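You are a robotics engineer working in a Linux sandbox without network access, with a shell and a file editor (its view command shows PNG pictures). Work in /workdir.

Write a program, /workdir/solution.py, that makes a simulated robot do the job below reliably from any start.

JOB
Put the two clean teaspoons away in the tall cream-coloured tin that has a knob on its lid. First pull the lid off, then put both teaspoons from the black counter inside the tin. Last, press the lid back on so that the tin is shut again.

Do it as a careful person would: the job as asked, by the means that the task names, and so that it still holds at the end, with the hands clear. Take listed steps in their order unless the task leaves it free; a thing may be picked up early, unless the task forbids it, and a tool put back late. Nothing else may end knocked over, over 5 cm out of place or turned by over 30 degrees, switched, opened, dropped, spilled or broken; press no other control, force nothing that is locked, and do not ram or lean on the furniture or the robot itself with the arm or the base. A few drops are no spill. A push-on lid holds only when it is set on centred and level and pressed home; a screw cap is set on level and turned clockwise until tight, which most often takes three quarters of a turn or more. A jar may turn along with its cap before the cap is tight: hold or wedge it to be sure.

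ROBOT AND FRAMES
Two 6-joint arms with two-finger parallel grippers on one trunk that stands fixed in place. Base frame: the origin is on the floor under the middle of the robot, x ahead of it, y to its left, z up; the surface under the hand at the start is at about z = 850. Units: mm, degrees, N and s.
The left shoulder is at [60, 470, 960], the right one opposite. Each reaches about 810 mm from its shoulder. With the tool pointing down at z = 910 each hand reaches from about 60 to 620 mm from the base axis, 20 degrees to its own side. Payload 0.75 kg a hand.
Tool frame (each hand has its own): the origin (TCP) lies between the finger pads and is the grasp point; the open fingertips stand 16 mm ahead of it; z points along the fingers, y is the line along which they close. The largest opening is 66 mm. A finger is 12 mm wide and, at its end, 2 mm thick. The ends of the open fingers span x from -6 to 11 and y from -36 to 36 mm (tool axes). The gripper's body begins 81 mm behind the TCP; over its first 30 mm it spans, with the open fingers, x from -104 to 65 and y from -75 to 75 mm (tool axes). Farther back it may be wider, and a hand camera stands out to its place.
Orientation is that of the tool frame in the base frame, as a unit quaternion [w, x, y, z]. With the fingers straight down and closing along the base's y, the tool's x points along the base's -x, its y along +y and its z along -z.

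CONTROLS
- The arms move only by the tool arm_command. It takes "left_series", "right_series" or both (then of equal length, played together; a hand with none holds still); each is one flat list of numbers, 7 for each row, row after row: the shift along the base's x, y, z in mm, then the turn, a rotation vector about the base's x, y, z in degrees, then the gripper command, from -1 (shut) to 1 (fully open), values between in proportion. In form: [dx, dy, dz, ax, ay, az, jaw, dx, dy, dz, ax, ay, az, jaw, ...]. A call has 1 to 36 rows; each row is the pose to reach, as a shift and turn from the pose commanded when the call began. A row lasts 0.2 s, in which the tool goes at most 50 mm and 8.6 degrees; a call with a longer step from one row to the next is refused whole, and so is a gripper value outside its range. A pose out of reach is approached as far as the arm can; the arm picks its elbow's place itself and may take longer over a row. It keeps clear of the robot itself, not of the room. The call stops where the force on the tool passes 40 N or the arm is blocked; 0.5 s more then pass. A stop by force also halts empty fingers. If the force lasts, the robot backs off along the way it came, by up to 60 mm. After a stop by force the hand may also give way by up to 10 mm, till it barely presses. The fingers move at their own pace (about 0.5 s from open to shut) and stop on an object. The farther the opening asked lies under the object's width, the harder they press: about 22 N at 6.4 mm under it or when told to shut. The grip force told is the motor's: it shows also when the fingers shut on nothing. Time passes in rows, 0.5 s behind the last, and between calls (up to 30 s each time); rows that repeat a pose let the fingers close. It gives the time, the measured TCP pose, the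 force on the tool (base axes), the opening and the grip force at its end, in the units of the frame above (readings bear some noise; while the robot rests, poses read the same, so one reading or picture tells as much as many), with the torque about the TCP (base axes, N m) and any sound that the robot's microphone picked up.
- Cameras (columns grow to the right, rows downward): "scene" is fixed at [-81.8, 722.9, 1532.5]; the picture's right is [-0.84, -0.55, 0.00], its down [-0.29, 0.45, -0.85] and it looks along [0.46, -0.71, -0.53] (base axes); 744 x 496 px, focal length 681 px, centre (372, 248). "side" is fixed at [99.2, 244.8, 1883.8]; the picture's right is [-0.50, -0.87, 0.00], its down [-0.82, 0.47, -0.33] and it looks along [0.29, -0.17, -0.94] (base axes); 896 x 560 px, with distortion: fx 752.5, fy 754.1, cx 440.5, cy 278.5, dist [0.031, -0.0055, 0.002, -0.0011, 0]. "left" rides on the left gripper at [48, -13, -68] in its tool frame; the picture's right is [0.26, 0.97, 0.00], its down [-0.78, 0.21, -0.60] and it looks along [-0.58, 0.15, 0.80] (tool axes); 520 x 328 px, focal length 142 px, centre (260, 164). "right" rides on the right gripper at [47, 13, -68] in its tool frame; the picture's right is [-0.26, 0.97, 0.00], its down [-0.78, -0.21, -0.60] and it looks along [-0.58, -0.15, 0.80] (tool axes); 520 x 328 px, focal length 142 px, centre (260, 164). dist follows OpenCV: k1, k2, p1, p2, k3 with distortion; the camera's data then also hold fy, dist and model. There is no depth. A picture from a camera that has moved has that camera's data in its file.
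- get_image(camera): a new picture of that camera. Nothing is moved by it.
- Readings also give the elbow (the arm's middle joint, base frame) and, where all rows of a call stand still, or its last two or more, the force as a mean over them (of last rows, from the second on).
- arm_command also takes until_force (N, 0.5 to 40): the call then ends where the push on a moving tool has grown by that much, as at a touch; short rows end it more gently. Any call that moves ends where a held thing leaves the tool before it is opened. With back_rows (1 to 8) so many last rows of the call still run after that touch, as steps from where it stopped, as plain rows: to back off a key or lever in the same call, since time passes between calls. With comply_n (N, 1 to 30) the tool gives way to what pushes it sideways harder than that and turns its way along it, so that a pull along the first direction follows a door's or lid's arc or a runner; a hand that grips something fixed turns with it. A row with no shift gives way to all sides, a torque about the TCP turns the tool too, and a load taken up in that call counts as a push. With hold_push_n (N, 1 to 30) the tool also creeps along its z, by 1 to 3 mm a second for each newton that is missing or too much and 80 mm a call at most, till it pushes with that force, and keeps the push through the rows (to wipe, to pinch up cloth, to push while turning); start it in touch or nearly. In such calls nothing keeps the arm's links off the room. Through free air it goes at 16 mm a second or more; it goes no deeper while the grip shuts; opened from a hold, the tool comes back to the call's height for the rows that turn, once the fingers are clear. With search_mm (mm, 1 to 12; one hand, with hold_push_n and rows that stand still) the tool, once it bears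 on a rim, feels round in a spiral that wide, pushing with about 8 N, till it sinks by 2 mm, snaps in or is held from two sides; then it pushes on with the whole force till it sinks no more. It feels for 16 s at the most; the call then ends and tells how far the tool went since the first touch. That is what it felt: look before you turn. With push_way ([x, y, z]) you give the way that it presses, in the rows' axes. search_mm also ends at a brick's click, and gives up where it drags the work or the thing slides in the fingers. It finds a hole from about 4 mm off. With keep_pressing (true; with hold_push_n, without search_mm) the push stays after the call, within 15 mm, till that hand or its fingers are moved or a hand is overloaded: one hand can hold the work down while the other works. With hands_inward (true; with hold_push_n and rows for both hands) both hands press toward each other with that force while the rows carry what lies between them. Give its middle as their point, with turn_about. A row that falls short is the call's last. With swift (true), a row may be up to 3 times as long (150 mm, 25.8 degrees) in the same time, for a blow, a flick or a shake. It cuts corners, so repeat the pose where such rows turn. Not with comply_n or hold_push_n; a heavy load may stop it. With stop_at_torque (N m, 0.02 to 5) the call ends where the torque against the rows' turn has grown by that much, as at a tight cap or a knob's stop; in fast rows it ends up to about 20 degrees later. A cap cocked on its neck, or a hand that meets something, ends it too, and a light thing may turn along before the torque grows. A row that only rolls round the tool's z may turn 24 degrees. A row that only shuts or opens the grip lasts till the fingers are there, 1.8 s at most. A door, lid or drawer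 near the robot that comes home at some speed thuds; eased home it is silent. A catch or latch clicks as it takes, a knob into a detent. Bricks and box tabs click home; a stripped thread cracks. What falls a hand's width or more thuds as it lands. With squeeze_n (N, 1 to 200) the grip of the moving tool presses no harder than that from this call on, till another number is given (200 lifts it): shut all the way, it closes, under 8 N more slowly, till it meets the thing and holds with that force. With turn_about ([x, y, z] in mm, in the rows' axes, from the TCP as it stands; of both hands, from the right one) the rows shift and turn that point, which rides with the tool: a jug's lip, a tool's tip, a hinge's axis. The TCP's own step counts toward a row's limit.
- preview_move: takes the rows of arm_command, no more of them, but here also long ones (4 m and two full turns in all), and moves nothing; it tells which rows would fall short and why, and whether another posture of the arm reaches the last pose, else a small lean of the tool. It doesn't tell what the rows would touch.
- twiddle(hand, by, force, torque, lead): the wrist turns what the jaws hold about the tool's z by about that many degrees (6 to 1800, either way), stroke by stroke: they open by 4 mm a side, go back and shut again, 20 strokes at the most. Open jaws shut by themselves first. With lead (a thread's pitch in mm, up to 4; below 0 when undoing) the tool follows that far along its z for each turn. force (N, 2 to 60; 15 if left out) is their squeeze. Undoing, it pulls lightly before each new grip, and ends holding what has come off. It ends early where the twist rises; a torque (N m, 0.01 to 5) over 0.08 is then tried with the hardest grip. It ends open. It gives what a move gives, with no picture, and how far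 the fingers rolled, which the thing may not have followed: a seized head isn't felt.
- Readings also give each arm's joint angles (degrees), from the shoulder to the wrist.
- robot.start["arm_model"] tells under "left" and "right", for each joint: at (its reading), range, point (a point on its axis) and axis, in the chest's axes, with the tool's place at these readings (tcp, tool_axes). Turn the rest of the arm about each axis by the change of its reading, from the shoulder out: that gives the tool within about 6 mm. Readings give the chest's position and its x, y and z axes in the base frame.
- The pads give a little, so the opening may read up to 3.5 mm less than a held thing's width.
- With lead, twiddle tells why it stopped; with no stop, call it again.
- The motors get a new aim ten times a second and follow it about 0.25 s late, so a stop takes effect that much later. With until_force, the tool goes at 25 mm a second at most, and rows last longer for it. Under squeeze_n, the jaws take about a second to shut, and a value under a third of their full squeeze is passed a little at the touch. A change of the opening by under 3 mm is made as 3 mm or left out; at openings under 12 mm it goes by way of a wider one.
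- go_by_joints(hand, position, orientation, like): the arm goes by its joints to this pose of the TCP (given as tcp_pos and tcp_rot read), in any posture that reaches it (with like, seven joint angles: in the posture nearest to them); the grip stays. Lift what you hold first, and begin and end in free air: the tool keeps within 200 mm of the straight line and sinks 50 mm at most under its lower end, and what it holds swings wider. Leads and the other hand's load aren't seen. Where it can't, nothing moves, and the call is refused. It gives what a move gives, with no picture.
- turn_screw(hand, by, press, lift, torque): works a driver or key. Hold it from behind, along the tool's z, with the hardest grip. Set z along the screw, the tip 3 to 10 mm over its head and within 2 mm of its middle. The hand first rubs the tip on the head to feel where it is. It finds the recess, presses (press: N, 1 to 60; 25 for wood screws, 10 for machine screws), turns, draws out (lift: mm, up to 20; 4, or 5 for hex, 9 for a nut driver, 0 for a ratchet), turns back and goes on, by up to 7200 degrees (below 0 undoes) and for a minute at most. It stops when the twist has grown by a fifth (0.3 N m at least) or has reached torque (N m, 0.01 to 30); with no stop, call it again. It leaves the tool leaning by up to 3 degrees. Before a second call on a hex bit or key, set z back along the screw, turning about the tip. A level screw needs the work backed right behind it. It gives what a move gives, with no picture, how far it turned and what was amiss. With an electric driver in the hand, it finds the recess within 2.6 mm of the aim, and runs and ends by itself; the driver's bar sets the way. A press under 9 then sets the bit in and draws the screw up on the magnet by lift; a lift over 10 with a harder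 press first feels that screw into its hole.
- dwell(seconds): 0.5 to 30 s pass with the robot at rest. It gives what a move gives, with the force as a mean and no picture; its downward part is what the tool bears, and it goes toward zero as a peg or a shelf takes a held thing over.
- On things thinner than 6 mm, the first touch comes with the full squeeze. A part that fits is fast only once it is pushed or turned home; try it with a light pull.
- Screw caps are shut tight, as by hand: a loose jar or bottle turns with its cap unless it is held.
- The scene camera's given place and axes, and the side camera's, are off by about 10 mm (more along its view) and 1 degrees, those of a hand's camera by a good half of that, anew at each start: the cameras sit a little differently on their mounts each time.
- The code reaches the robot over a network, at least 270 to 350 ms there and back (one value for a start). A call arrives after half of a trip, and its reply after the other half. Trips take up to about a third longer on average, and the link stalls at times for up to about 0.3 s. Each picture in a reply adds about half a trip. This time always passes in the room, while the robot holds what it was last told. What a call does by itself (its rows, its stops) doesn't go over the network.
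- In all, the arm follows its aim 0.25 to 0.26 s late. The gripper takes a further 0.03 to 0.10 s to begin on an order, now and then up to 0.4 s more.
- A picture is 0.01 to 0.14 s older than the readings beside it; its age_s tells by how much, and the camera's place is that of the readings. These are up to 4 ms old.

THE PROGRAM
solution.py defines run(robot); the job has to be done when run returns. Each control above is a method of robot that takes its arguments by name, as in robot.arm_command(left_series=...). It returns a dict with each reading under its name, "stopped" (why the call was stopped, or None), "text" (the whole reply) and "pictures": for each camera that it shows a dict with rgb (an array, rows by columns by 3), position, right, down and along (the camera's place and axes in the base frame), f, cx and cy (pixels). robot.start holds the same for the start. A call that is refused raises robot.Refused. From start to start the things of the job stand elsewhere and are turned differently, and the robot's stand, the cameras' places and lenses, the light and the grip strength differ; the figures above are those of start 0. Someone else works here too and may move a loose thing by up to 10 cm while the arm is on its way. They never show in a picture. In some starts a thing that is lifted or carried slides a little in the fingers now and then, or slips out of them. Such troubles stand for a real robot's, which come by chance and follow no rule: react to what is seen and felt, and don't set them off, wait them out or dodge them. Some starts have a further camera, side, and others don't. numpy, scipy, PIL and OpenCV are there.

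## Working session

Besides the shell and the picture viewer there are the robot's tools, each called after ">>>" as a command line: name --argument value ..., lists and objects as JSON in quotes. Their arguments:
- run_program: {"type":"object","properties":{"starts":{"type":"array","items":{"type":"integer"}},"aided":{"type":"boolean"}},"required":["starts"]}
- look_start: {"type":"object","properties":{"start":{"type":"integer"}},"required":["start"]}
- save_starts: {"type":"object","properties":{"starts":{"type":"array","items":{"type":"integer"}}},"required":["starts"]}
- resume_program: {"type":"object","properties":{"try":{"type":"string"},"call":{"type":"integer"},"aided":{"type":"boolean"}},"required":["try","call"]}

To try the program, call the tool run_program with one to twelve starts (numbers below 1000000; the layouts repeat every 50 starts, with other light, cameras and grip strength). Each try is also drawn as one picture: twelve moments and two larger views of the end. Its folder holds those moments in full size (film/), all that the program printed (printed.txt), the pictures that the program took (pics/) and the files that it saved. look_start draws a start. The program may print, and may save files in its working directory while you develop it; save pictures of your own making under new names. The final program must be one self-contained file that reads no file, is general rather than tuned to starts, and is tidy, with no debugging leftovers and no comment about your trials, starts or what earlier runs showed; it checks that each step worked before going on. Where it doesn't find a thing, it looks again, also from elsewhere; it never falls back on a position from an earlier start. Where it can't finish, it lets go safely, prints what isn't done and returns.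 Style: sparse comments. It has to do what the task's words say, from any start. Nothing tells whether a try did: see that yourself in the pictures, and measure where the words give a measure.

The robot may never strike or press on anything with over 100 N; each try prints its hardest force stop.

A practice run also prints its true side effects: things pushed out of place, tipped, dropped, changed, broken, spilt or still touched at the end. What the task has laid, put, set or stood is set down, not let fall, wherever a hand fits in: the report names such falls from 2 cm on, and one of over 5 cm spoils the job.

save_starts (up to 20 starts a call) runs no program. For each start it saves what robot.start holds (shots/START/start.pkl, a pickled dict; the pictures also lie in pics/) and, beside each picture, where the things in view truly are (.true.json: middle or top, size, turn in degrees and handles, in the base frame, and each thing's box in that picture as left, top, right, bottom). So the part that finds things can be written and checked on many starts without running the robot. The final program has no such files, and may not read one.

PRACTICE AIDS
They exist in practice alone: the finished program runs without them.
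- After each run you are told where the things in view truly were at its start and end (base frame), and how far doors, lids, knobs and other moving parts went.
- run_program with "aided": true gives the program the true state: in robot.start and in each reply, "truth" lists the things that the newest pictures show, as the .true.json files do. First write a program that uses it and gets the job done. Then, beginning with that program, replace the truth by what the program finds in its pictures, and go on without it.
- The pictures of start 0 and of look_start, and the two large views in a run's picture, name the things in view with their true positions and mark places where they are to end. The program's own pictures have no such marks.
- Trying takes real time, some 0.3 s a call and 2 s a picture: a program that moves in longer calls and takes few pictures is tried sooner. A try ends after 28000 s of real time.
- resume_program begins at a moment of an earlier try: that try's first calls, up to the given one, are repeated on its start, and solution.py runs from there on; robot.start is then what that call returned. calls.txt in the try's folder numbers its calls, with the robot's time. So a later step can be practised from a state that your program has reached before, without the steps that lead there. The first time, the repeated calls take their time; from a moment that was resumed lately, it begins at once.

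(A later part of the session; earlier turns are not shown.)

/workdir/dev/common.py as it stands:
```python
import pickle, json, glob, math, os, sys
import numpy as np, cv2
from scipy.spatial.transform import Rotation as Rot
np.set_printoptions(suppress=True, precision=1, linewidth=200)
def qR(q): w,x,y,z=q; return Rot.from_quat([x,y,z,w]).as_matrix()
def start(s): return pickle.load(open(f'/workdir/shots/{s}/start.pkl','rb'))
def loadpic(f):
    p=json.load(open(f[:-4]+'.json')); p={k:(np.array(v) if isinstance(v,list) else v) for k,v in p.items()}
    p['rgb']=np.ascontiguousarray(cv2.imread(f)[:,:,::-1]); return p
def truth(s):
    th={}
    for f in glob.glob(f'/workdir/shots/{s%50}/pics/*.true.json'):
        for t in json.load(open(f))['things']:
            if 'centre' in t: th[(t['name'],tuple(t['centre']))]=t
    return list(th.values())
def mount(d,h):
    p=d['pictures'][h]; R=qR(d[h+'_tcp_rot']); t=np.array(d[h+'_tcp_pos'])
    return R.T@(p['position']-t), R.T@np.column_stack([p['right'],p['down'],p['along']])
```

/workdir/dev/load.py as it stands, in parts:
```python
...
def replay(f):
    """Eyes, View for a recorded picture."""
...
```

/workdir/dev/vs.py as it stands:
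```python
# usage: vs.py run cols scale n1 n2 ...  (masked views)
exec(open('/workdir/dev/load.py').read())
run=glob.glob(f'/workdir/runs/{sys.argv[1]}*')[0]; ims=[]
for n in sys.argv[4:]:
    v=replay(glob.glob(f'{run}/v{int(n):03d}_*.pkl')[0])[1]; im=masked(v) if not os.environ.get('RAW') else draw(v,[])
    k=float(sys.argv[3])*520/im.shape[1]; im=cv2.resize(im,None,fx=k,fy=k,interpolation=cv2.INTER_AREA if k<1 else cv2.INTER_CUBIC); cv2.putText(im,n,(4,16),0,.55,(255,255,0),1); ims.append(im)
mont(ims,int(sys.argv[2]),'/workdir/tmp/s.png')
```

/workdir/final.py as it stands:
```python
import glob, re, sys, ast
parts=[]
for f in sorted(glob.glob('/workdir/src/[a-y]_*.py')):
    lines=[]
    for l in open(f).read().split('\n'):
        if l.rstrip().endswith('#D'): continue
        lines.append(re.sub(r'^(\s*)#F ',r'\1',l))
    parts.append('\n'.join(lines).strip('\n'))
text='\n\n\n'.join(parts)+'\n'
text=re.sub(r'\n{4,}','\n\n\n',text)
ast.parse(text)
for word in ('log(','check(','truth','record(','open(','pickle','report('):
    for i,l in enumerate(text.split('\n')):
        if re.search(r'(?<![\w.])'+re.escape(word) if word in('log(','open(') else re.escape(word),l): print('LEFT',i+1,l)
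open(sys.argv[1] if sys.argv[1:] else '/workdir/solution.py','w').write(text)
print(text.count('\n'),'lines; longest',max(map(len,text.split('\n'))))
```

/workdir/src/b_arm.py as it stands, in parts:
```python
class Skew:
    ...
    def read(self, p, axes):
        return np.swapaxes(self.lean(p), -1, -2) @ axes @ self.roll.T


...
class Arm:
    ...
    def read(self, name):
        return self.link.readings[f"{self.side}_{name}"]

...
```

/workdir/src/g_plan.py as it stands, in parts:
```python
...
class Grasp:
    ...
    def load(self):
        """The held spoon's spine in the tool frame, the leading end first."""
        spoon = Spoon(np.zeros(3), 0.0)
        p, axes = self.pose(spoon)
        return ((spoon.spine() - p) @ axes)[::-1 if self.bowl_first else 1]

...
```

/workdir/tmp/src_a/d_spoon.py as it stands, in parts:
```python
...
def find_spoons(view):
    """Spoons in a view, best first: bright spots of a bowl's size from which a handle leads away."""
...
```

```bash
cd /workdir && cat src/f_room.py src/g_plan.py; cat tmp/r32.py tmp/r33.py
```

```text
def surface(corners, spacing=16.0):
    """Points all over the faces of a box."""
    low, high = corners.min(0), corners.max(0)
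    points = box(*(np.linspace(a, b, math.ceil((b - a) / spacing) + 1) for a, b in zip(low, high)))
    return points[((points == low) | (points == high)).any(1)]


HAND = np.vstack([surface(block) for block in HAND_BLOCKS])


def finger_points(opening):
    rings = np.stack([finger_hull(opening, side).reshape(4, 4, 3) for side in (1, -1)])
    parts = np.linspace(0.0, 1.0, 4)[:, None, None, None, None]
    return ((1 - parts) * rings[:, :-1] + parts * rings[:, 1:]).reshape(-1, 3)


def placed(points, p, axes):
    """Points of the tool frame in the base frame, for one pose or many."""
    return p[..., None, :] + points @ np.swapaxes(axes, -1, -2)


def post_gap(points, centre, radius, top, hollow=False):
    """Distance from a cylinder that stands on the counter; below zero inside it."""
    out, above = flat_distance(points, centre) - radius, points[..., 2] - top
    out = np.abs(out) if hollow else out
    return np.hypot(np.maximum(out, 0), np.maximum(above, 0)) + np.minimum(np.maximum(out, above), 0)


def rod_gap(points, a, b):
    part = np.clip((points - a) @ (b - a) / ((b - a) @ (b - a)), 0, 1)
    return np.linalg.norm(points - a - part[..., None] * (b - a), axis=-1)


class Room:
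    """What is in the way: the tin, its lid, and all space through which no view has seen bare counter."""

    CELL = 8.0

    def __init__(self):
        self.cells = grid(np.arange(272.0, 900, self.CELL), np.arange(-800.0, 801, self.CELL),
                          np.arange(COUNTER + 4, COUNTER + 165, self.CELL))
        self.seen, self.empty = np.zeros((2, *self.cells.shape[:3]), bool)
        self.space = np.zeros(self.cells.shape[:2])  # radius of bare counter that one view showed about each place
        self.distance = None
        self.tin = None
        self.lid = None  # its lower edge's middle, while it is not in a hand

    @staticmethod
    def things(view):
        """The pixels that are brighter, more coloured or more speckled than the counter."""
        def solid(mask):
            mask = cv2.morphologyEx(mask.astype(np.uint8) | view.hidden, cv2.MORPH_CLOSE, disc(6))
            _, patches, stats, _ = cv2.connectedComponentsWithStats(1 - mask)
            return mask | (stats[patches, cv2.CC_STAT_AREA] < 1200)

        plain = (view.bright > 1.7) | (np.abs(view.warm) > 0.3) | (np.abs(view.green) > 0.12)
        plain = cv2.morphologyEx(plain.astype(np.uint8), cv2.MORPH_OPEN, disc(1))
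        level = np.log(view.bright)
        fine, coarse = (cv2.GaussianBlur(level, (0, 0), blur) for blur in (0.7, 2.0))
        grain = ndimage.median_filter(np.abs(fine - coarse), 9)
        speckled = grain > 2.4 * np.median(grain[(view.hidden == 0) & (np.abs(level) < 0.27)])
        speckled = cv2.morphologyEx(speckled.astype(np.uint8), cv2.MORPH_OPEN, disc(2))
        return cv2.dilate(solid(plain), disc(2)) | cv2.erode(solid(plain | speckled), disc(2))

    def carve(self, view):
        thing = self.things(view)
        uv = view.project(self.cells)
        shown = view.shows(uv) & (np.linalg.norm(self.cells - view.position, axis=-1) < 4.2 * view.focal[0])
        cell = np.rint(uv[shown]).astype(int)
        empty = np.zeros_like(shown)
        empty[shown] = thing[cell[:, 1], cell[:, 0]] == 0
        self.seen |= shown & (view.tool is not None)
        self.empty |= empty
        space = ndimage.distance_transform_edt(np.pad(empty[..., 0], 1))[1:-1, 1:-1]
        self.space = np.maximum(self.space, self.CELL * space)
        self.distance = None

    def forget(self, centre, radius):
        self.empty[flat_distance(self.cells[:, :, 0], centre) < radius] = True
        self.distance = None

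    def clutter(self):
        """Cells of the things that stand up from the counter, with what overhangs their foot."""
        doubtful = self.seen & ~self.empty
        filled = np.logical_and.accumulate(doubtful, axis=2)
        filled &= ndimage.binary_opening(filled[..., 3], np.ones((2, 2)))[..., None]
        return ndimage.binary_dilation(filled, np.ones((3, 3, 1)), iterations=2, mask=doubtful)

    def spots(self, stride):
        return self.cells[::stride, ::stride, 0].reshape(-1, 3) - 4 * UP

    def nearest_cell(self, points):
        inside = np.clip(np.nan_to_num(points), self.cells[0, 0, 0], self.cells[-1, -1, -1])
        index = np.rint((inside - self.cells[0, 0, 0]) / self.CELL).astype(int)
        return tuple(np.moveaxis(index, -1, 0)), np.linalg.norm(points - inside, axis=-1)

    def bare(self, points):
        """Radius of bare counter about places on it."""
        return np.minimum(self.space[self.nearest_cell(points)[0][:2]], self.tin_gap(points))

    def clutter_gap(self, points):
        if self.distance is None:
            clutter = self.clutter()
            self.distance = self.CELL * np.where(clutter, 0.5 - ndimage.distance_transform_edt(clutter),
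                                                 ndimage.distance_transform_edt(~clutter) - 0.5)
        cell, beyond = self.nearest_cell(points)
        return np.where(beyond > 0, np.hypot(np.maximum(self.distance[cell], 0), beyond), self.distance[cell])

    def tin_gap(self, points, hollow=False):
        """Distance from the tin and from its lid."""
        gap = np.full(points.shape[:-1], np.inf)
        if self.tin is not None:
            gap = post_gap(points, self.tin, TIN_RADIUS, RIM, hollow)
        if self.lid is not None:
            gap = np.minimum(gap, post_gap(points, self.lid, LID_RADIUS, self.lid[2] + 24))
            gap = np.minimum(gap, post_gap(points, self.lid, 10.0, self.lid[2] + 44))
        return gap

    def gap(self, points):
        return np.minimum(self.clutter_gap(points), self.tin_gap(points))


@dataclass(frozen=True)
class Grasp:
    """How to pinch a spoon: how far from the handle's end, which end leads, and the fingers' lean toward that end."""

    station: float
    bowl_first: bool
    lean: float

    def poses(self, middles, yaws):
        """The tool's poses, with the fingertips on the counter, for spoons that lie so."""
        axes = tool_axes(180 * self.bowl_first, -self.lean)
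        p = [self.station - SPOON_LENGTH / 2, 0.0, 0.0] - axes @ (FINGERTIP - [0.1 * self.lean, 0.0, 0.0])
        p[2] = -(finger_hull(0.0, 1)[:4] @ axes[2]).min()
        turns = turn(np.multiply.outer(yaws, UP))
        return middles + turns @ p, turns @ axes

    def pose(self, spoon):
        return self.poses(spoon.middle, spoon.yaw)

    def load(self):
        """The held spoon's spine in the tool frame, the leading end first."""
        spoon = Spoon(np.zeros(3), 0.0)
        p, axes = self.pose(spoon)
        return ((spoon.spine() - p) @ axes)[::-1 if self.bowl_first else 1]

    @property
    def release(self):
        """The opening through which the trailing end can slide."""
        return 22.0 if self.bowl_first else 44.0

    @property
    def cost(self):
        return 0.2 * abs(self.lean) + 0.5 * abs(self.station - 50) + 25 * (self.station < 45)


GRASPS = [Grasp(*values) for values in itertools.product((45, 56, 68, 78, 87), (True, False),
                                                         (-36, -30, -24, -12, 0, 12, 24, 30, 36))]
GRASPS.append(Grasp(38, True, 36))  # reaches farthest, but has little to pinch


@dataclass
class Drop:
    """A straight way into the tin: the tool's places at its two ends, from the middle of the rim."""

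    entry: np.ndarray
    end: np.ndarray
    axes: np.ndarray
    cost: float


@dataclass
class Pick:
    """The next move of a spoon: into the tin, or to a stage on the counter from which it can go in."""

    cost: float
    arm: Arm
    grasp: Grasp
    stage: Spoon = None


@dataclass
class Carry:
    """A hold on the lid's knob: the fingers' tilt, and how far they are swung aside at its spot on the counter."""

    cost: float
    arm: Arm
    tilt: float
    swing: float
    spot: np.ndarray


def knob_pose(arm, knob, tilt, swing=0.0):
    axes = tool_axes(arm.azimuth(knob) + swing, tilt)
    return knob - axes @ [3.0, 0.0, 2.0 + 0.12 * max(48 - tilt, 0)], axes


def over(arm, p, rise):
    """A place over another; a high one lies a little toward the shoulder, to stay in reach."""
    return p + rise * UP - 0.5 * max(rise - 35, 0) * heading(arm.azimuth(p))


def tightness(gap):
    return np.where(gap > 3, 2 * np.maximum(26 - gap, 0) + 6 * np.maximum(12 - gap, 0), np.inf)


def squeeze(gap):
    return 2 * tightness(gap) + np.maximum(48 - gap, 0)


class Planner:
    """Finds poses and ways that the arms reach without touching anything."""

    DETOUR = 55.0
    TILTS, SWINGS = range(36, 67, 3), range(-45, 46, 15)  # of the fingers on the knob

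    def __init__(self, arms, eyes, room):
        self.arms, self.eyes, self.room = arms, eyes, room
        self.misses = []  # grasps that have failed, and where

    def other(self, arm):
        return self.arms[arm is self.arms[0]]

    def arm_gap(self, arm, points):
        """Distance from the other arm."""
        other = self.other(arm)
        elbow, wrist = other.chain.links(other.p, other.axes)
        palm = other.p - 50 * other.axes[:, 2]
        return np.minimum(rod_gap(points, elbow, wrist) - 55, rod_gap(points, wrist, palm) - 90)

    def gaps(self, arm, p, axes):
        """For tool poses: how near the forearm, the hand and its load each come to each kind of obstacle."""
        elbow, wrist = arm.chain.links(p, axes)
        gaps = [self.room.gap(0.3 * elbow + 0.7 * wrist) - 40]
        for part in (HAND, np.vstack([finger_points(arm.opening), arm.load])):
            points = placed(part, p, axes)
            gaps += [gap.min(-1) for gap in (self.room.clutter_gap(points), self.room.tin_gap(points),
                                             points[..., 2] - COUNTER, self.arm_gap(arm, points))]
        return np.stack(gaps, -1)

    def crowded(self, arm, p, axes):
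        """Whether the other arm is near the way to a pose."""
        places, turns = arm.chain.forward(np.linspace(arm.q, arm.chain.inverse(p, axes), 8)[1:])
        points = placed(np.vstack([HAND, arm.load]), np.array([places, places + 80 * UP]), turns)
        return self.arm_gap(arm, points).min() < 20

    @staticmethod
    def raised(arm, q, height):
        """A posture lifted to a height: straight up if that is in easy reach, else back toward the shoulder."""
        p, axes = arm.chain.forward(q)
        rise = max(height - p[2], 0.0)
        places = p + rise * (UP - np.multiply.outer([0.0, 0.25, 0.5], heading(arm.azimuth(p))))
        places = places[arm.chain.reaches(places, axes, reserve=1.0)]
        if len(places):
            return arm.chain.inverse(places[np.argmin(arm.chain.stretch(places, axes))], axes)
        swung = q + rise * np.array([0, -0.1, 0, 0, 0.1, 0])
        return np.clip(swung, Chain.LOWEST - Chain.RESERVE, Chain.HIGHEST + Chain.RESERVE)

    def route(self, arm, p, axes, pace):
        """Postures from the present one to a pose, over an arch as high as needed."""
        start, goal, routes = arm.q, arm.chain.inverse(p, axes), []
        for height in (0, *range(960, 1300, 30)):
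            corners = np.vstack([start, self.raised(arm, start, height), self.raised(arm, goal, height), goal])
            legs = np.abs(np.diff(corners, axis=0) / [1, 1, 1.4, 1.8, 1.8, 1.8]).max(1)
            lengths = np.append(0, np.cumsum(legs + 1e-6))
            parts = np.linspace(0, 1, math.ceil(1.3 * lengths[-1] / pace) + 2)
            parts -= 0.42 * np.sin(2 * np.pi * parts) / (2 * np.pi)
            path = np.column_stack([np.interp(parts * lengths[-1], lengths, column) for column in corners.T])
            places, turns = arm.chain.forward(path)
            gaps = self.gaps(arm, places, turns)
            needed = [gaps[end] - 5 + 0.25 * np.linalg.norm(places - places[end], axis=1)[:, None] for end in (0, -1)]
            spare = (gaps - np.minimum(28, np.minimum(*needed))).min()
            if spare >= 0:
                return path[1:]
            routes.append((spare, path[1:]))
        spare, path = max(routes, key=lambda route: route[0] - 0.05 * len(route[1]))
        log("  tight route", spare, self.gaps(arm, *arm.chain.forward(path)).min(0).clip(max=99).round().tolist())  #D
        if spare < -18:
            raise Failure(f"no free way for the {arm.side} hand")
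        return path

    def vantage(self, arm, target, swing=0.0, nearest=235):
        """A pose from which the hand's camera sees a place just past the fingertips."""
        azimuth = arm.azimuth(target) + swing
        for distance, dip in itertools.product(range(nearest, 600, 20), (44, 36, 52, 28, 62)):
            axes = tool_axes(azimuth, 80 - dip)
            camera = target - distance * tool_axes(azimuth, 90 - dip)[:, 2]
            p = camera - axes @ self.eyes.mounts[arm.side][0]
            if arm.chain.reaches(p, axes) and self.gaps(arm, p, axes).min() > 35:
                return p, axes
        raise Failure(f"the {arm.side} hand finds no place to look from")

    def tin_holds(self):
        """The arms and tilts of the fingers with which the lid can be worked over the tin, and their costs."""
        knob, holds = self.room.tin + KNOB_RISE * UP, {}
        for arm, tilt in itertools.product(self.arms, self.TILTS):
            high = knob_pose(arm, knob + 28 * UP, tilt)
            if arm.chain.reaches(*high, reserve=0.7):
                holds[arm, tilt] = 3 * arm.chain.stretch(*high) + 1.5 * abs(tilt - 48)
        return holds

    def knob_costs(self, arm, tilt, spots):
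        """How poor a hold is for a lid at these spots on the counter, with a row for each swing of the fingers."""
        costs = np.full((len(self.SWINGS), len(spots)), np.inf)
        for row, swing in zip(costs, self.SWINGS):
            p, axes = knob_pose(arm, spots + KNOB_RISE * UP, tilt, swing)
            places = np.array([p, p + 70 * UP, p - 70 * axes[..., 2] + 10 * UP, p + 20 * heading(arm.azimuth(p))])
            usable = arm.chain.reaches(places, axes).all(0)
            places, axes = places[:, usable], axes[usable]
            points = placed(HAND, places[:3], axes)
            gaps = np.minimum(self.room.clutter_gap(points), post_gap(points, self.room.tin, TIN_RADIUS, RIM))
            row[usable] = squeeze(gaps.min((0, 2))) + 2 * arm.chain.stretch(places, axes).max(0) + 0.15 * abs(swing)
        return costs + 4 * max(tilt - 60, 0)  # with flatter fingers the hand comes close to the counter

    def closing_costs(self, spots):
        """How hard it is to take the lid from each of these spots to the tin."""
        costs = [self.knob_costs(*hold, spots).min(0) + cost for hold, cost in self.tin_holds().items()]
        return np.min([np.full(len(spots), np.inf), *costs], axis=0)

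    def carry(self, holds, spots, costs=0.0):
        """The best of these holds and of these spots for the lid, where both have costs of their own."""
        carries = []
        for (arm, tilt), cost in holds.items():
            total = self.knob_costs(arm, tilt, spots) + costs + cost
            swing, spot = np.unravel_index(total.argmin(), total.shape)
            carries.append(Carry(total.min(), arm, tilt, self.SWINGS[swing], spots[spot]))
        best = min(carries, key=lambda carry: carry.cost, default=None)
        if best is None or best.cost == np.inf:
            raise Failure("there is no way to carry the lid")
        return best

    def lid_spots(self, spoons):
        """Bare places for the lid, and their costs: best near the tin, but out of the way of the spoons."""
        tin, spots = self.room.tin, self.room.spots(3)
        spots = spots[self.room.bare(spots) > 68]
        if not len(spots):
            raise Failure("there is no free place for the lid")
        front = min([tin[0]] + [spoon.middle[0] + 60 for spoon in spoons])
        shaft = revolve([(LID_RADIUS, rise) for rise in (20.0, 55.0, 90.0)])
        costs = squeeze(self.room.gap(spots[:, None] + shaft).min(1)) + 0.1 * flat_distance(spots, tin)
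        costs += 0.5 * np.maximum(100 - self.room.bare(spots), 0) + np.maximum(front - spots[:, 0], 0)
        for spoon in spoons:
            costs += 0.6 * np.maximum(190 - flat_distance(spots, spoon.middle), 0)
        return spots, costs

    def lid_removal(self, spoons):
        return self.carry(self.tin_holds(), *self.lid_spots(spoons))

    def lid_return(self):
        return self.carry(self.tin_holds(), self.room.lid[None])

    def lid_rest(self, spoons, held):
        """Where to lay the lid that is in a hand, if possible so that it can be taken to the tin again."""
        hold, (spots, costs) = (held.arm, held.tilt), self.lid_spots(spoons)
        if hold not in self.tin_holds():
            costs += np.minimum(self.closing_costs(spots), 1000)
        return self.carry({hold: 0.0}, spots, costs)

    def lid_relay(self, spoons):
        """The hold with which to bring the lid to a place from which it can be taken to the tin."""
        spots, costs = self.lid_spots(spoons)
        costs += self.closing_costs(spots)
        holds = itertools.product(self.arms, self.TILTS)
        return self.carry({hold: (self.knob_costs(*hold, spots) + costs).min() for hold in holds}, self.room.lid[None])

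    def grasp_costs(self, arm, grasp, middles, yaws):
        """How poor a grasp is for each of these spoons; infinite where it or the way down to it is barred."""
        p, axes = grasp.poses(middles, yaws)
        places = np.array([over(arm, p, rise) for rise in (-12, 0, 35, 70, 100)])
        usable = arm.chain.reaches(places, axes).all(0)
        places, axes = places[1:, usable], axes[usable]
        fingers = placed(finger_points(SPOON_OPENING), places, axes)
        near = np.where(fingers[..., 2] > COUNTER + 50, self.room.gap(fingers), self.room.tin_gap(fingers))
        hand = placed(HAND, places, axes)
        near = np.minimum(near.min(-1), np.minimum(self.room.gap(hand), hand[..., 2] - COUNTER).min(-1))
        costs = np.full(len(p), np.inf)
        costs[usable] = tightness(near.min(0))
        misses = sum(flat_distance(middles, place) < 25 for missed, place in self.misses if missed == grasp)
        return costs + grasp.cost + 40 * misses

    def drop(self, arm, grasp):
        """The way into the tin that lets the spoon go low, and so slanted that it settles under the rim."""
        tin, load = self.room.tin, grasp.load()
        spine = load[0] - load[-1]
        slant, foot, height, back, swing = grid([-32, -25, -18, *range(18, 54, 7)], np.arange(0.0, 29, 7),
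                                                np.arange(35.0, 106, 7), [0.0, 0.35, 0.7, 1.0],
                                                [-17, -8, 0, 8, 17]).reshape(-1, 5).T
        foot = foot * np.sign(slant)
        mouth = foot - back * np.tan(np.radians(slant)) * (TIN_HEIGHT + 18 - height)
        turns = turn((arm.azimuth(tin) + swing)[:, None] * UP)
        pitch = math.degrees(math.atan2(spine[2], spine[0])) - slant
        ahead, axes = turns[..., 0], turns @ turn(pitch[:, None] * heading(90)) @ tool_axes(0, 90)
        end = foot[:, None] * ahead + (height - TIN_HEIGHT)[:, None] * UP - axes @ load[0]
        entry = mouth[:, None] * ahead + 18 * UP - axes @ load[0]
        weight = np.linalg.norm((end + axes @ load[5 if grasp.bowl_first else 9])[:, :2], axis=1)
        cost = (0.6 * height + 0.7 * np.abs(mouth) + 1.5 * np.maximum(21 - np.abs(foot), 0) + 0.3 * np.abs(swing)
                + 2 * np.maximum(weight - 20, 0) + 25 * (not grasp.bowl_first))
        ends = tin + np.array([entry, end])
        usable = (np.abs(mouth) < 28) & (weight < 40) & arm.chain.reaches(ends, axes, reserve=0.8).all(0)
        ends, axes = ends[:, usable], axes[usable]
        inside = placed(np.vstack([finger_points(grasp.release), load]), ends[1], axes)
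        gap = self.room.tin_gap(inside, hollow=True).min(1)
        stretch = np.maximum(Chain.LOWEST - arm.chain.inverse(ends, axes), 0).max((0, 2))
        cost = cost[usable] + 3 * np.maximum(19 - gap, 0) + 7 * stretch
        for k in sorted(np.flatnonzero(gap > 11), key=lambda k: cost[k]):
            if self.room.gap(placed(HAND, np.linspace(*ends[:, k], 3), axes[k])).min() > 12:
                return Drop(*(ends[:, k] - tin), axes[k], cost[k])
        return None

    def pick(self, spoon, others, detour=True):
        """The cheapest way to get a spoon into the tin, at once or after laying it down elsewhere."""
        drops = {(arm, grasp): drop.cost for arm in self.arms for grasp in GRASPS
                 if grasp.lean >= 0 and (drop := self.drop(arm, grasp))}
        here = {(arm, grasp): self.grasp_costs(arm, grasp, spoon.middle[None], [spoon.yaw])[0]
                for arm in self.arms for grasp in GRASPS}
        picks = [Pick(here[key] + cost, *key) for key, cost in drops.items()]
        if detour and drops and min(pick.cost for pick in picks) > min(drops.values()) + self.DETOUR:
            picks += self.detours(spoon, others, here, drops)
        best = min(picks, key=lambda pick: pick.cost, default=None)
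        if best is None or best.cost == np.inf:
            raise Failure("there is no way to get a teaspoon into the tin")
        return best

    def stages(self, spoon, others):
        """Middles and yaws at which the spoon could lie on the counter."""
        spots = self.room.spots(4)
        spots = spots[np.linalg.norm(spots - spoon.middle, axis=1) < 450]
        middles, yaws = np.repeat(spots, 18, axis=0), np.tile(np.arange(0.0, 360, 20), len(spots))
        spines = placed(Spoon(np.zeros(3), 0.0).spine()[::2], middles, turn(yaws[:, None] * UP))
        vacated = rod_gap(spines, spoon.place(0), spoon.place(SPOON_LENGTH)) < 55
        free = (vacated | (self.room.bare(spines) > 28)) & (self.room.gap(spines + 40 * UP) > 22)
        for other in others:
            free &= rod_gap(spines, other.place(0), other.place(SPOON_LENGTH)) > 70
        return middles[free.all(1)], yaws[free.all(1)]

    def put_back(self, arm, grasp, spoon, others):
        """A stage near the place from which the held spoon was taken."""
        middles, yaws = self.stages(spoon, others)
        costs = self.grasp_costs(arm, grasp, middles, yaws) + 0.2 * flat_distance(middles, spoon.middle)
        if not np.isfinite(costs).any():
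            raise Failure("there is no free place for a teaspoon")
        best = np.argmin(costs + 0.2 * np.abs(wrap(yaws - spoon.yaw)))
        return Spoon(middles[best], yaws[best])

    def detours(self, spoon, others, here, drops):
        middles, yaws = self.stages(spoon, others)
        onward = np.full(len(yaws), np.inf)
        for arm in self.arms:
            for key in sorted((key for key in drops if key[0] is arm), key=lambda key: drops[key] + key[1].cost)[:5]:
                onward = np.minimum(onward, self.grasp_costs(*key, middles, yaws) + drops[key])
        middles, yaws, onward = (column[np.isfinite(onward)] for column in (middles, yaws, onward))
        onward += self.DETOUR + 0.03 * np.linalg.norm(middles - spoon.middle, axis=1)
        picks = []
        for key in sorted(here, key=here.get)[:14] if len(onward) else []:
            costs = here[key] + self.grasp_costs(*key, middles, yaws) - key[1].cost + onward
            picks.append(Pick(costs.min(), *key, Spoon(middles[costs.argmin()], yaws[costs.argmin()])))
        return picks
exec(open('/workdir/dev/load.py').read())
for n in range(37,51):
    v=replay(glob.glob(f'runs/050_start1036/v{n:03d}_*.pkl')[0])[1]
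    print(n,v.name,[(s.middle[:2].round(),round(s.yaw),round(s.match,2)) for s in find_spoons(v)])
exec(open('/workdir/tmp/r31.py').read().split("if __name__=='__main__':\n  rng")[0])
import copy
def fake(P,sp,arm,p,axes,s):
    sh=sp[0].middle-[410,200,850]; m=P.eyes.mounts[arm.side]
    v=View(dict(position=[0,0,0],right=[1,0,0],down=[0,1,0],along=[0,0,1],f=142,cx=260,cy=164,rgb=np.zeros((328,520,3))),(p+axes@m[0],axes@m[1]))
    v.tool=(p,axes)
    for side in (1,-1): v.paint(v.hidden,p+finger_hull(66,side)@axes.T)
    T=np.ones((328,520),np.uint8)
    v.paint(T,box([275+sh[0],880+sh[0]],[-800,800],[850]),0)
    for c,r,h in OBJ+(((325,-215),42,0.1),): v.paint(T,np.array([*c,850.])+sh+revolve([(r,0),(r,h)]))
    v.paint(T,box([305,475],[-665,-495],[850,868])+sh)
    v.paint(T,at_height(P.room.tin,850)+revolve([(53,0),(53,135)])); v.paint(T,P.room.lid+revolve([(56,0),(56,20),(10,44)]))
    v.paint(T,np.vstack([q+6*BALL for q in s.spine()])); v.paint(T,s.place(118)+revolve([(20,2),(20,12)]))
    T=cv2.dilate(cv2.morphologyEx(T|v.hidden,cv2.MORPH_CLOSE,disc(6)),disc(3))
    v.T=T; return v
VAR={'none':(), '22':(-22,22), '35':(-35,35), '3':(-40,0,40)}
rng=np.random.default_rng(0)
for d in ['046_start1012','046_start1016','046_start1018','046_start1022','050_start1036','050_start1040']:
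    P,sp=real('runs/'+d); R=P.room
    R.lid=at_height(R.tin,LID_SHUT); R.lid=P.lid_removal(sp).spot
    R.things=lambda v:v.T
    cache={}; P.drop=lambda arm,g,f=P.drop:cache[arm.side,g] if (arm.side,g) in cache else cache.setdefault((arm.side,g),f(arm,g))
    base=(R.seen.copy(),R.empty.copy(),R.space.copy()); out={k:'' for k in VAR}
    for a in range(135,260,20):
        s=Spoon(sp[1].middle+rng.uniform(70,100)*heading(a),sp[1].yaw+rng.uniform(-12,12)); sh=sp[0].middle-[410,200,850]
        g=min(flat_distance(s.spine(),np.array([*c,850.])+sh).min()-r for c,r,h in OBJ)
        if g<18: continue
        for k,sw in VAR.items():
            R.seen,R.empty,R.space=(x.copy() for x in base); R.distance=None; V=[]
            for arm in P.arms:
                for w in sw:
                    with contextlib.suppress(Failure): V.append(fake(P,sp,arm,*P.vantage(arm,s.middle,w),s))
            for v in V: R.carve(v)
            try:
                pk=P.pick(s,[]); c=('d' if pk.stage else '')+str(round(pk.cost))+'/'+str(round(true_gap(P,sp,pk.arm,pk.grasp,s)))
            except Failure: c='X'
            out[k]+=f'{c:>9}({len(V)})'
    print(d); [print(f'  {k:>5}',o,flush=True) for k,o in out.items()]
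```

```bash
cd /workdir && cat src/a_head.py src/e_eye.py src/dbg.py; cat tmp/ed.py build.sh dev/sum.sh
```

```text
"""Put both teaspoons into the cream tin: pull the lid, stow the spoons, press the lid home."""
import contextlib
import itertools
import math
import re
from dataclasses import dataclass

import cv2
import numpy as np
from scipy import ndimage
from scipy.optimize import least_squares
from scipy.spatial.transform import Rotation

UP = np.array([0.0, 0.0, 1.0])
COUNTER = 850.0
TIN_RADIUS, TIN_HEIGHT = 53.0, 135.0
RIM = COUNTER + TIN_HEIGHT
LID_RADIUS = 56.0
KNOB_RISE = 39.0  # middle of the knob over the lid's lower edge
LID_SHUT = RIM - 14.0  # height of that edge on the shut tin
SPOON_LENGTH = 140.0
FINGERTIP = np.array([3.5, 0.0, 16.0])
MAX_OPENING, SPOON_OPENING = 66.0, 32.0
NOTHING = np.zeros((0, 3))


class Failure(Exception):
    """A step did not work."""


def unit(v):
    return v / np.linalg.norm(v, axis=-1, keepdims=True)


def turn(vector):
    return Rotation.from_rotvec(np.reshape(vector, (-1, 3)), degrees=True).as_matrix().reshape(*np.shape(vector), 3)


def turn_vector(matrix):
    return Rotation.from_matrix(matrix).as_rotvec(degrees=True)


def heading(degrees):
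    angle = np.radians(degrees)
    return np.stack([np.cos(angle), np.sin(angle), 0.0 * angle], -1)


def bearing(v):
    return np.degrees(np.arctan2(v[..., 1], v[..., 0]))


def wrap(degrees):
    return (degrees + 180.0) % 360.0 - 180.0


def at_height(p, z):
    return np.array([p[0], p[1], z], float)


def flat_distance(a, b):
    return np.linalg.norm(np.subtract(a, b)[..., :2], axis=-1)


def tool_axes(azimuth, tilt):
    """Fingers leaning by tilt from straight down toward azimuth, and closing level."""
    z = math.sin(math.radians(tilt)) * heading(azimuth) - math.cos(math.radians(tilt)) * UP
    y = heading(azimuth + 90.0)
    return np.stack([np.cross(y, z), y, z], -1)


def box(xs, ys, zs):
    return grid(xs, ys, zs).reshape(-1, 3).astype(float)


def finger_hull(opening, side):
    points = np.vstack([box([-2, 9], [-0.5, 2.5], [16.5]), box([-12, 15], [1.5, 15], [-10]),
                        box([-23, 22], [4, 45], [-42]), box([-36, 27], [6, 52], [-81])])
    return (points + [0.0, opening / 2, 0.0]) * [1.0, side, 1.0]


# Convex blocks of the hand behind its fingers, in the tool frame.
HAND_BLOCKS = [box([-42, 42], [-75, 75], [-81, -118]), box([30, 65], [-30, 30], [-66, -105]),
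               box([-108, -40], [-28, 28], [-96, -160]), box([-45, 45], [-45, 45], [-118, -235])]
BALL = unit(np.delete(box(*[[-1, 0, 1]] * 3), 13, axis=0))


def finger_edges(opening):
    """Points on the fingers' edges as the hand's camera sees them, and each edge's direction."""
    points, directions = [], []
    for side in (1.0, -1.0):
        def place(*p):
            return (np.array(p) + [0.0, opening / 2, 0.0]) * [1.0, side, 1.0]

        outer, front, back = place(8.15, 1.69, 16.0), place(8.22, 0.25, 16.0), place(-1.32, 0.06, 15.47)
        for start, end, parts in ((outer + [4.62, 9.68 * side, -22.0], outer, np.linspace(0.0, 0.9, 10)),
                                  (front, back, np.linspace(0.25, 0.75, 4)),
                                  (back, back + [-16.2, 4.5 * side, -45.0], np.linspace(0.06, 1.0, 14))):
            points.append(start + parts[:, None] * (end - start))
            directions.append(np.tile(side * unit(end - start), (len(parts), 1)))
    return np.vstack(points), np.vstack(directions)


class Eyes:
    """Takes pictures; knows where the hands' cameras really sit and what the robot hides."""

    def __init__(self, link, arms):
        self.link, self.arms = link, arms
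        pictures = link.readings["pictures"]
        self.fixed = [name for name in ("scene", "side") if name in pictures]
        self.neutrals, self.mounts = {name: [] for name in pictures}, {}
        for arm in arms:
            view = View(pictures[arm.side])
            self.mounts[arm.side] = arm.axes.T @ (view.position - arm.p), arm.axes.T @ view.axes

    def picture(self, name):
        return self.link.call("get_image", camera=name)["pictures"][name]

    def look(self, name, picture=None):  #D
    #F def look(self, name):
        picture = picture or self.picture(name)  #D
        #F picture = self.picture(name)
        record(self, name, picture)  #D
        pose = None
        for arm in self.arms:
            if arm.side == name:
                pose = arm.p + arm.axes @ self.mounts[name][0], arm.axes @ self.mounts[name][1]
        view = View(picture, pose)
        view.name = name
        view.tool = next(((arm.p, arm.axes) for arm in self.arms if arm.side == name), None)
        for arm in self.arms:
            parts = [finger_hull(arm.width, side) for side in (1, -1)]
            if arm.side != name:
                parts = [part + 14.0 * np.sign(part - part.mean(0)) for part in parts + HAND_BLOCKS]
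            for part in parts:
                view.paint(view.hidden, arm.p + part @ arm.axes.T)
            if arm.side != name:
                joints = [arm.shoulder - 110 * UP, arm.shoulder, *arm.chain.links(arm.p, arm.axes)]
                for ends in zip(joints, joints[1:]):
                    view.paint(view.hidden, np.vstack([end + 62 * BALL for end in ends]))
        view.hidden = cv2.dilate(view.hidden, np.ones((3, 3), np.uint8))
        laden = any(len(arm.load) for arm in self.arms if arm.side == name)
        view.balance(self.neutrals[name], close=laden or view.position[2] < COUNTER + 205)
        return view

    def calibrate(self, arm):
        """Fits the camera's mount to the edges of the fingers, seen against the wall at three openings."""
        shots = []
        for opening in (23.0, 43.0, MAX_OPENING):
            arm.grip(opening)
            picture = self.picture(arm.side)
            view = View(picture)
            shots.append((view, view.rgb.max(2), *finger_edges(arm.width)))
        position, axes = self.mounts[arm.side]

        def mount(state):
            return position + axes @ state[:3], axes @ turn(state[3:])

        def edges(shot, state):
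            view, _, points, directions = shot
            view.position, view.axes = mount(state)
            uv = view.project(points)
            along = unit(view.project(points + 0.1 * directions) - uv)
            return uv, along[:, ::-1] * [-1.0, 1.0]

        def contrast(state):
            total = 0.0
            for shot in shots[::2]:
                uv, normals = edges(shot, state)
                total += np.clip(sample(shot[1], uv + 3 * normals) - sample(shot[1], uv - 3 * normals), -40, 40).mean()
            return total

        shifts = grid(np.arange(-14.0, 15, 2), np.arange(-14.0, 15, 2), np.arange(-24.0, 25, 3), [0], [0], [0])
        state = max(shifts.reshape(-1, 6), key=contrast)
        prior = np.diag(0.25 / np.array([8.0, 8.0, 16.0, 0.9, 0.9, 0.9]) ** 2)
        for reach in (8, 6, 5, 4, 3, 2, 2):
            rows, offsets, plain = [], [], []
            for shot in shots:
                uv, normals = edges(shot, state)
                steps = np.arange(-reach - 1, reach + 1.01, 0.25)
                values = sample(shot[1], uv[:, None] + normals[:, None] * steps[:, None])
                rise = values[:, 8:] - values[:, :-8]
                weight = np.maximum(rise - 0.7 * rise.max(1, keepdims=True), 0) + 1e-9
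                offsets.append(weight @ steps[4:-4] / weight.sum(1))
                plain.append(rise.max(1) > 20)
                rows.append(np.column_stack([((edges(shot, state + 0.01 * e)[0] - uv) * normals).sum(1) * 100
                                             for e in np.eye(6)]))
            rows, offsets, plain = np.vstack(rows), np.concatenate(offsets), np.concatenate(plain)
            change = np.zeros(6)
            for _ in range(5):
                weights = plain / (1 + ((offsets - rows @ change) / (reach / 6)) ** 2)
                change = np.linalg.solve(rows.T @ (rows * weights[:, None]) + prior,
                                         rows.T @ (weights * offsets) - prior @ state)
            state = state + change
        match = np.mean(plain & (np.abs(offsets - rows @ change) < 0.7))
        log("calibrate", arm.side, state, round(match, 2))  #D
        if match > 0.55:
            self.mounts[arm.side] = mount(state)
        return match > 0.55


def hand_skew(arm, sightings):
    """The skew of a hand that makes its views of the upright tin agree."""
    def misfit(state):
        skew, errors = Skew(arm.shoulder, state[:3]), [state[:3] / 4]
        for view, tin in sightings:
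            p, axes = view.tool
            change = skew.true(p, axes) @ axes.T
            ray = change @ (tin.origin - view.position)
            error = p + change @ (tin.origin - p) - at_height(state[3:], RIM)
            along = error @ unit(ray)
            errors += [(error - along * unit(ray)) / 3, [along / (0.03 * np.linalg.norm(ray))],
                       np.degrees((change @ tin.axis)[:2]) / 2.5]
        return np.concatenate(errors)

    if not sightings:
        raise Failure("a hand's camera does not see the tin")
    fit = least_squares(misfit, [0.0, 0.0, 0.0, *sightings[0][1].origin[:2]], loss="soft_l1")
    if np.abs(fit.fun).max() > 7:
        raise Failure("a hand's views of the tin do not agree")
    return Skew(arm.shoulder, fit.x[:3])


import pickle
np.set_printoptions(suppress=True, precision=1, linewidth=200)
_LOG = open("dbg.txt", "w")
def log(*a): print(*a, file=_LOG, flush=True)
_N = [0]
def record(eyes, name, picture):
    r = {k: v for k, v in eyes.link.readings.items() if k not in ("pictures", "text")}
    _N[0] += 1
    pickle.dump((name, picture, r, dict(eyes.mounts), dict(eyes.neutrals), (eyes.link.count, [np.array(a.chain.skew.angles) for a in eyes.arms])), open(f"v{_N[0]:03d}_{name}.pkl", "wb"))
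    log(f"  view {_N[0]} {name} [{eyes.link.count}]")
def _truth(job, name): return [t for t in job.link.readings.get("truth") or [] if t["name"] == name and "centre" in t]
def check(job, found):
    if isinstance(found, Spoon):
        t = min(_truth(job, "teaspoon"), key=lambda t: flat_distance(t["centre"], found.middle), default=None)
        log("    = spoon", found.middle, round(found.yaw), round(found.match, 2), t and ("err", (found.middle-t["centre"])[:2], round(wrap(found.yaw-t["yaw"]))))
    else:
        name, dz = ("lid", -22) if found.shape is LID else ("tea canister", 67.5)
        t = _truth(job, name)
        log("    =", name[:3], found.origin, np.degrees(found.axis[:2]), round(found.match, 2), found.support, t and ("err", found.origin-t[0]["centre"]-dz*UP, t[0]["tilt"]))
def spoon_check(job, arm):
    if "truth" not in job.link.robot.start: return
    job.eyes.picture(job.plan.other(arm).side)
    mid = arm.p + arm.axes@(arm.load[0]+arm.load[-1])/2; d = unit(arm.axes@(arm.load[0]-arm.load[-1]))
    t = min(_truth(job, "teaspoon"), key=lambda t: np.linalg.norm(t["centre"]-mid), default=None); c = _truth(job, "tea canister")
    log("    = held spoon", mid, "tilt", round(math.degrees(math.asin(-d[2]))), "tip", arm.p+arm.axes@arm.load[0]-job.room.tin, t and c and ("relerr", (mid-job.room.tin)-(np.array(t["centre"])-c[0]["centre"]-67.5*UP), t["tilt"]))
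def lid_check(job, arm, hold, rim):
    if "truth" not in job.link.robot.start: return
    job.eyes.look(job.plan.other(arm).side)
    l, c = _truth(job, "lid"), _truth(job, "tea canister"); near = -heading(arm.azimuth(rim))
    mine = arm.p + arm.axes@(hold.origin + 22*hold.bias@hold.axis) - rim
    if l and c:
        e = np.array(l[0]["centre"])-c[0]["centre"]-67.5*UP - mine
        log("    = LIDERR near,side,up", round(e@near,1), round(e@np.cross(UP,near),1), round(e[2],1), "tilt", l[0]["tilt"])
def sub(file, old, new):
    s = open(file).read()
    assert s.count(old) == 1, (s.count(old), old)
    open(file, 'w').write(s.replace(old, new))
#!/bin/bash
cd /workdir; cat src/a_head.py src/dbg.py $(ls src/[b-y]_*.py) "$@" > solution.py
#!/bin/bash
# usage: sum.sh run  -> key lines of each start
for d in /workdir/runs/$1*; do echo "== $(basename $d)"; grep -h "${2:-^detour\|^carry\|TROUBLE\|LIDERR\|held spoon\|^stow\|!!\|tight}" $d/dbg.txt | sed 's/array(//g; s/  */ /g; s/\[ /[/g; s/Grasp(station=//; s/bowl_first=//; s/lean=//; s/held spoon \[[^]]*\]//; s/(the readings are.*//; s/None//g; s/near,side,up//; s/\(\.[0-9]\)[0-9]\+/\1/g' | cut -c1-130; done
```

```bash
cd /workdir && cat dev/load.py; cp -r src tmp/src_b; python3 final.py && cp solution.py tmp/final_b.py; ./build.sh; python3 tmp/r32.py; python3 dev/vs.py 050_start1036 3 1.0 37 38 39 40 41 42
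```

```text
import os, sys, glob, json, pickle
_cwd=os.getcwd(); os.chdir('/workdir/tmp')
for _f in sorted(glob.glob('/workdir/src/[a-z]_*.py')):
    exec(compile(open(_f).read(),_f,'exec'),globals())
    if _f.endswith('a_head.py'): exec(open('/workdir/src/dbg.py').read(),globals())
os.chdir(_cwd)
sys.path[:0]=['/workdir','/workdir/dev']
from common import start, loadpic, truth, qR
from mont import mont
def draw(view, pts, col=(255,0,0), im=None, k=1, g=0.7):
    if im is None: im=cv2.resize((255*np.clip((view.rgb-4)/255,0,1)**g).astype(np.uint8),None,fx=k,fy=k,interpolation=cv2.INTER_CUBIC)
    if len(pts):
        for p in (view.project(pts)+.5)*k-.5:
            if np.abs(p).max()<5000: cv2.circle(im,(int(round(p[0])),int(round(p[1]))),0 if k<2 else 1,col,-1)
    return im
def replay(f):
    """Eyes, View for a recorded picture."""
    name, picture, r, mounts, neutral, count = pickle.load(open(f,'rb'))
    class Rb: start=dict(r, pictures={'left':picture,'right':picture})
    L=Link(Rb); arms=[Arm(L,s) for s in('left','right')]; E=Eyes(L,arms); E.mounts=mounts; E.neutrals={k:list(np.reshape(neutral.get(k,[]),(-1,3))) for k in ('left','right','scene','side')}
    if isinstance(count,tuple):
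        for a,k in zip(arms,count[1]):
            a.chain.skew=Skew(a.shoulder,k if k.ndim==1 else np.zeros(3))
            if k.ndim==2: a.chain.skew.roll=k
    global record; record=lambda *a:None
    v=E.look(name,picture); v.name=name; v.truth=r.get('truth'); v.file=f
    return E,v
def views(run): return [replay(f)[1] for f in sorted(glob.glob(f'/workdir/runs/{run}/v*.pkl'))]
def masked(v,k=1):
    im=draw(v,[],k=1); c,_=cv2.findContours(v.hidden,cv2.RETR_LIST,cv2.CHAIN_APPROX_SIMPLE); cv2.drawContours(im,c,-1,(0,255,255),1); return cv2.resize(im,None,fx=k,fy=k,interpolation=cv2.INTER_AREA)
1814 lines; longest 120
37 right [(array([ 434., -230.]), 274, 1.0)]
38 right []
39 left []
40 left []
41 left []
42 right []
43 right [(array([ 350., -235.]), 268, 0.65)]
44 right []
45 scene [(array([ 341., -251.]), 266, 0.74)]
46 side [(array([ 343., -219.]), 265, 0.62)]
47 left [(array([ 775., -150.]), 138, 0.57)]
48 left []
49 right []
50 right []
```

```bash
cd /workdir && python3 dev/vs.py 050_start1036 2 1.4 43 44 45 46
```

```text
(no output)
```

View /workdir/tmp/s.png

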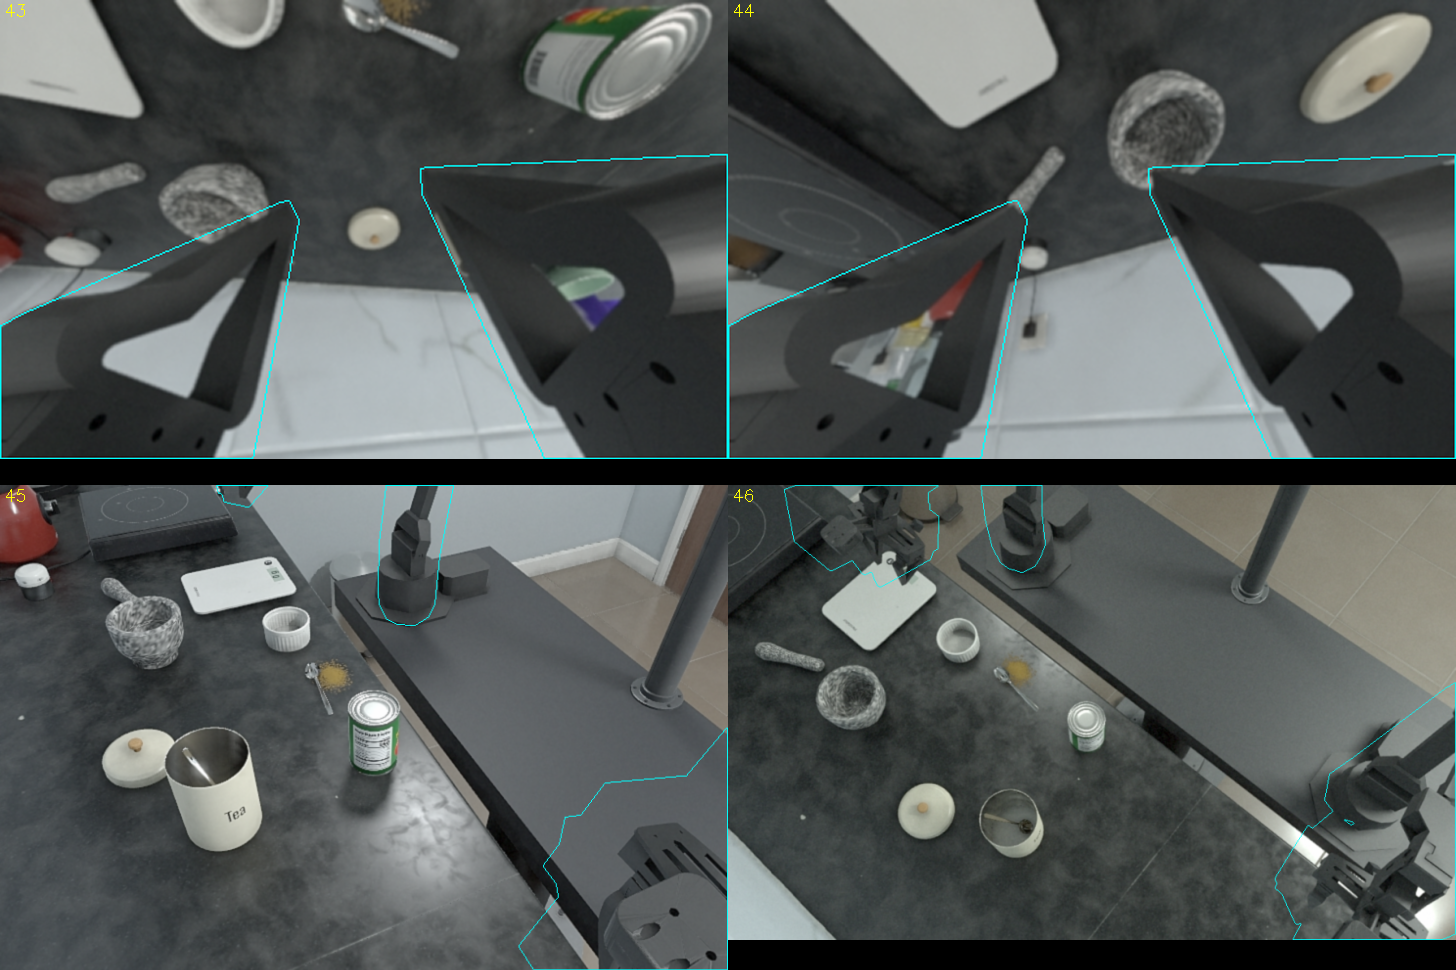

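```bash
cd /workdir && cat > tmp/r35.py <<'EOF'
exec(open('/workdir/dev/load.py').read())
for n in (37,43,45,46,47):
    v=replay(glob.glob(f'runs/050_start1036/v{n:03d}_*.pkl')[0])[1]
    b0=v.bright.copy(); rel=v.rgb/v.neutral
    for nm,b in (('plain',b0),('blue1.25',np.minimum(b0,1.25*rel[...,2])),('blue1.1',np.minimum(b0,1.1*rel[...,2])),('min',rel.min(2)),('sat',np.maximum(rel.min(2)-0.5*np.maximum(np.ptp(rel,axis=2)-0.2*b0,0),np.minimum(b0,1)))):
        v.bright=b; v.fillings={}
        print(n,v.name,nm,[(s.middle[:2].round(),round(s.yaw),round(s.match,2)) for s in find_spoons(v)])
EOF
python3 tmp/r35.py; grep -n "spoons\|TROUBLE" runs/050_start1036/dbg.txt | cut -c1-200
```

```text
37 right plain [(array([ 434., -230.]), 274, 1.0)]
37 right blue1.25 [(array([ 434., -230.]), 274, 1.0)]
37 right blue1.1 [(array([ 434., -230.]), 274, 1.0)]
37 right min [(array([ 434., -230.]), 274, 1.0)]
37 right sat [(array([ 434., -230.]), 274, 1.0)]
43 right plain [(array([ 350., -235.]), 268, 0.65)]
43 right blue1.25 [(array([ 350., -235.]), 268, 0.65)]
43 right blue1.1 [(array([ 350., -235.]), 268, 0.65)]
43 right min [(array([ 350., -235.]), 268, 0.65)]
43 right sat [(array([ 350., -235.]), 268, 0.65)]
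45 scene plain [(array([ 341., -251.]), 266, 0.74)]
45 scene blue1.25 [(array([ 341., -251.]), 266, 0.86)]
45 scene blue1.1 [(array([ 341., -251.]), 266, 0.91)]
45 scene min [(array([ 341., -251.]), 266, 0.92)]
45 scene sat [(array([ 341., -251.]), 266, 0.94)]
46 side plain [(array([ 343., -219.]), 265, 0.62)]
46 side blue1.25 [(array([ 343., -219.]), 265, 0.64)]
46 side blue1.1 [(array([ 343., -219.]), 265, 0.66)]
46 side min [(array([ 343., -219.]), 265, 0.69)]
46 side sat [(array([ 343., -219.]), 265, 0.7)]
47 left plain [(array([ 775., -150.]), 138, 0.57)]
47 left blue1.25 [(array([ 775., -150.]), 138, 0.57)]
47 left blue1.1 [(array([ 776., -151.]), 138, 0.57)]
47 left min [(array([ 775., -150.]), 138, 0.57)]
47 left sat [(array([ 775., -150.]), 138, 0.57), (array([ 583., -258.]), 99, 0.57)]
43:spoons [(array([411.3, 162. , 850. ]), 272, 1.0), (array([ 430.8, -231.5,  850. ]), 271, 1.0)]
129:spoons []
146:TROUBLE stow_spoon a teaspoon is not where it was
177:spoons [(array([ 340.7, -251. ,  850. ]), 266, 0.74)]
178:TROUBLE stow_spoon there is no way to get a teaspoon into the tin
207:spoons [(array([ 351. , -230.3,  850. ]), 267, 0.82)]
208:TROUBLE stow_spoon there is no way to get a teaspoon into the tin
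237:spoons [(array([ 340.7, -251. ,  850. ]), 266, 0.75)]
238:TROUBLE stow_spoon there is no way to get a teaspoon into the tin
267:spoons [(array([ 351. , -230.8,  850. ]), 266, 0.83)]
268:TROUBLE stow_spoon there is no way to get a teaspoon into the tin
```

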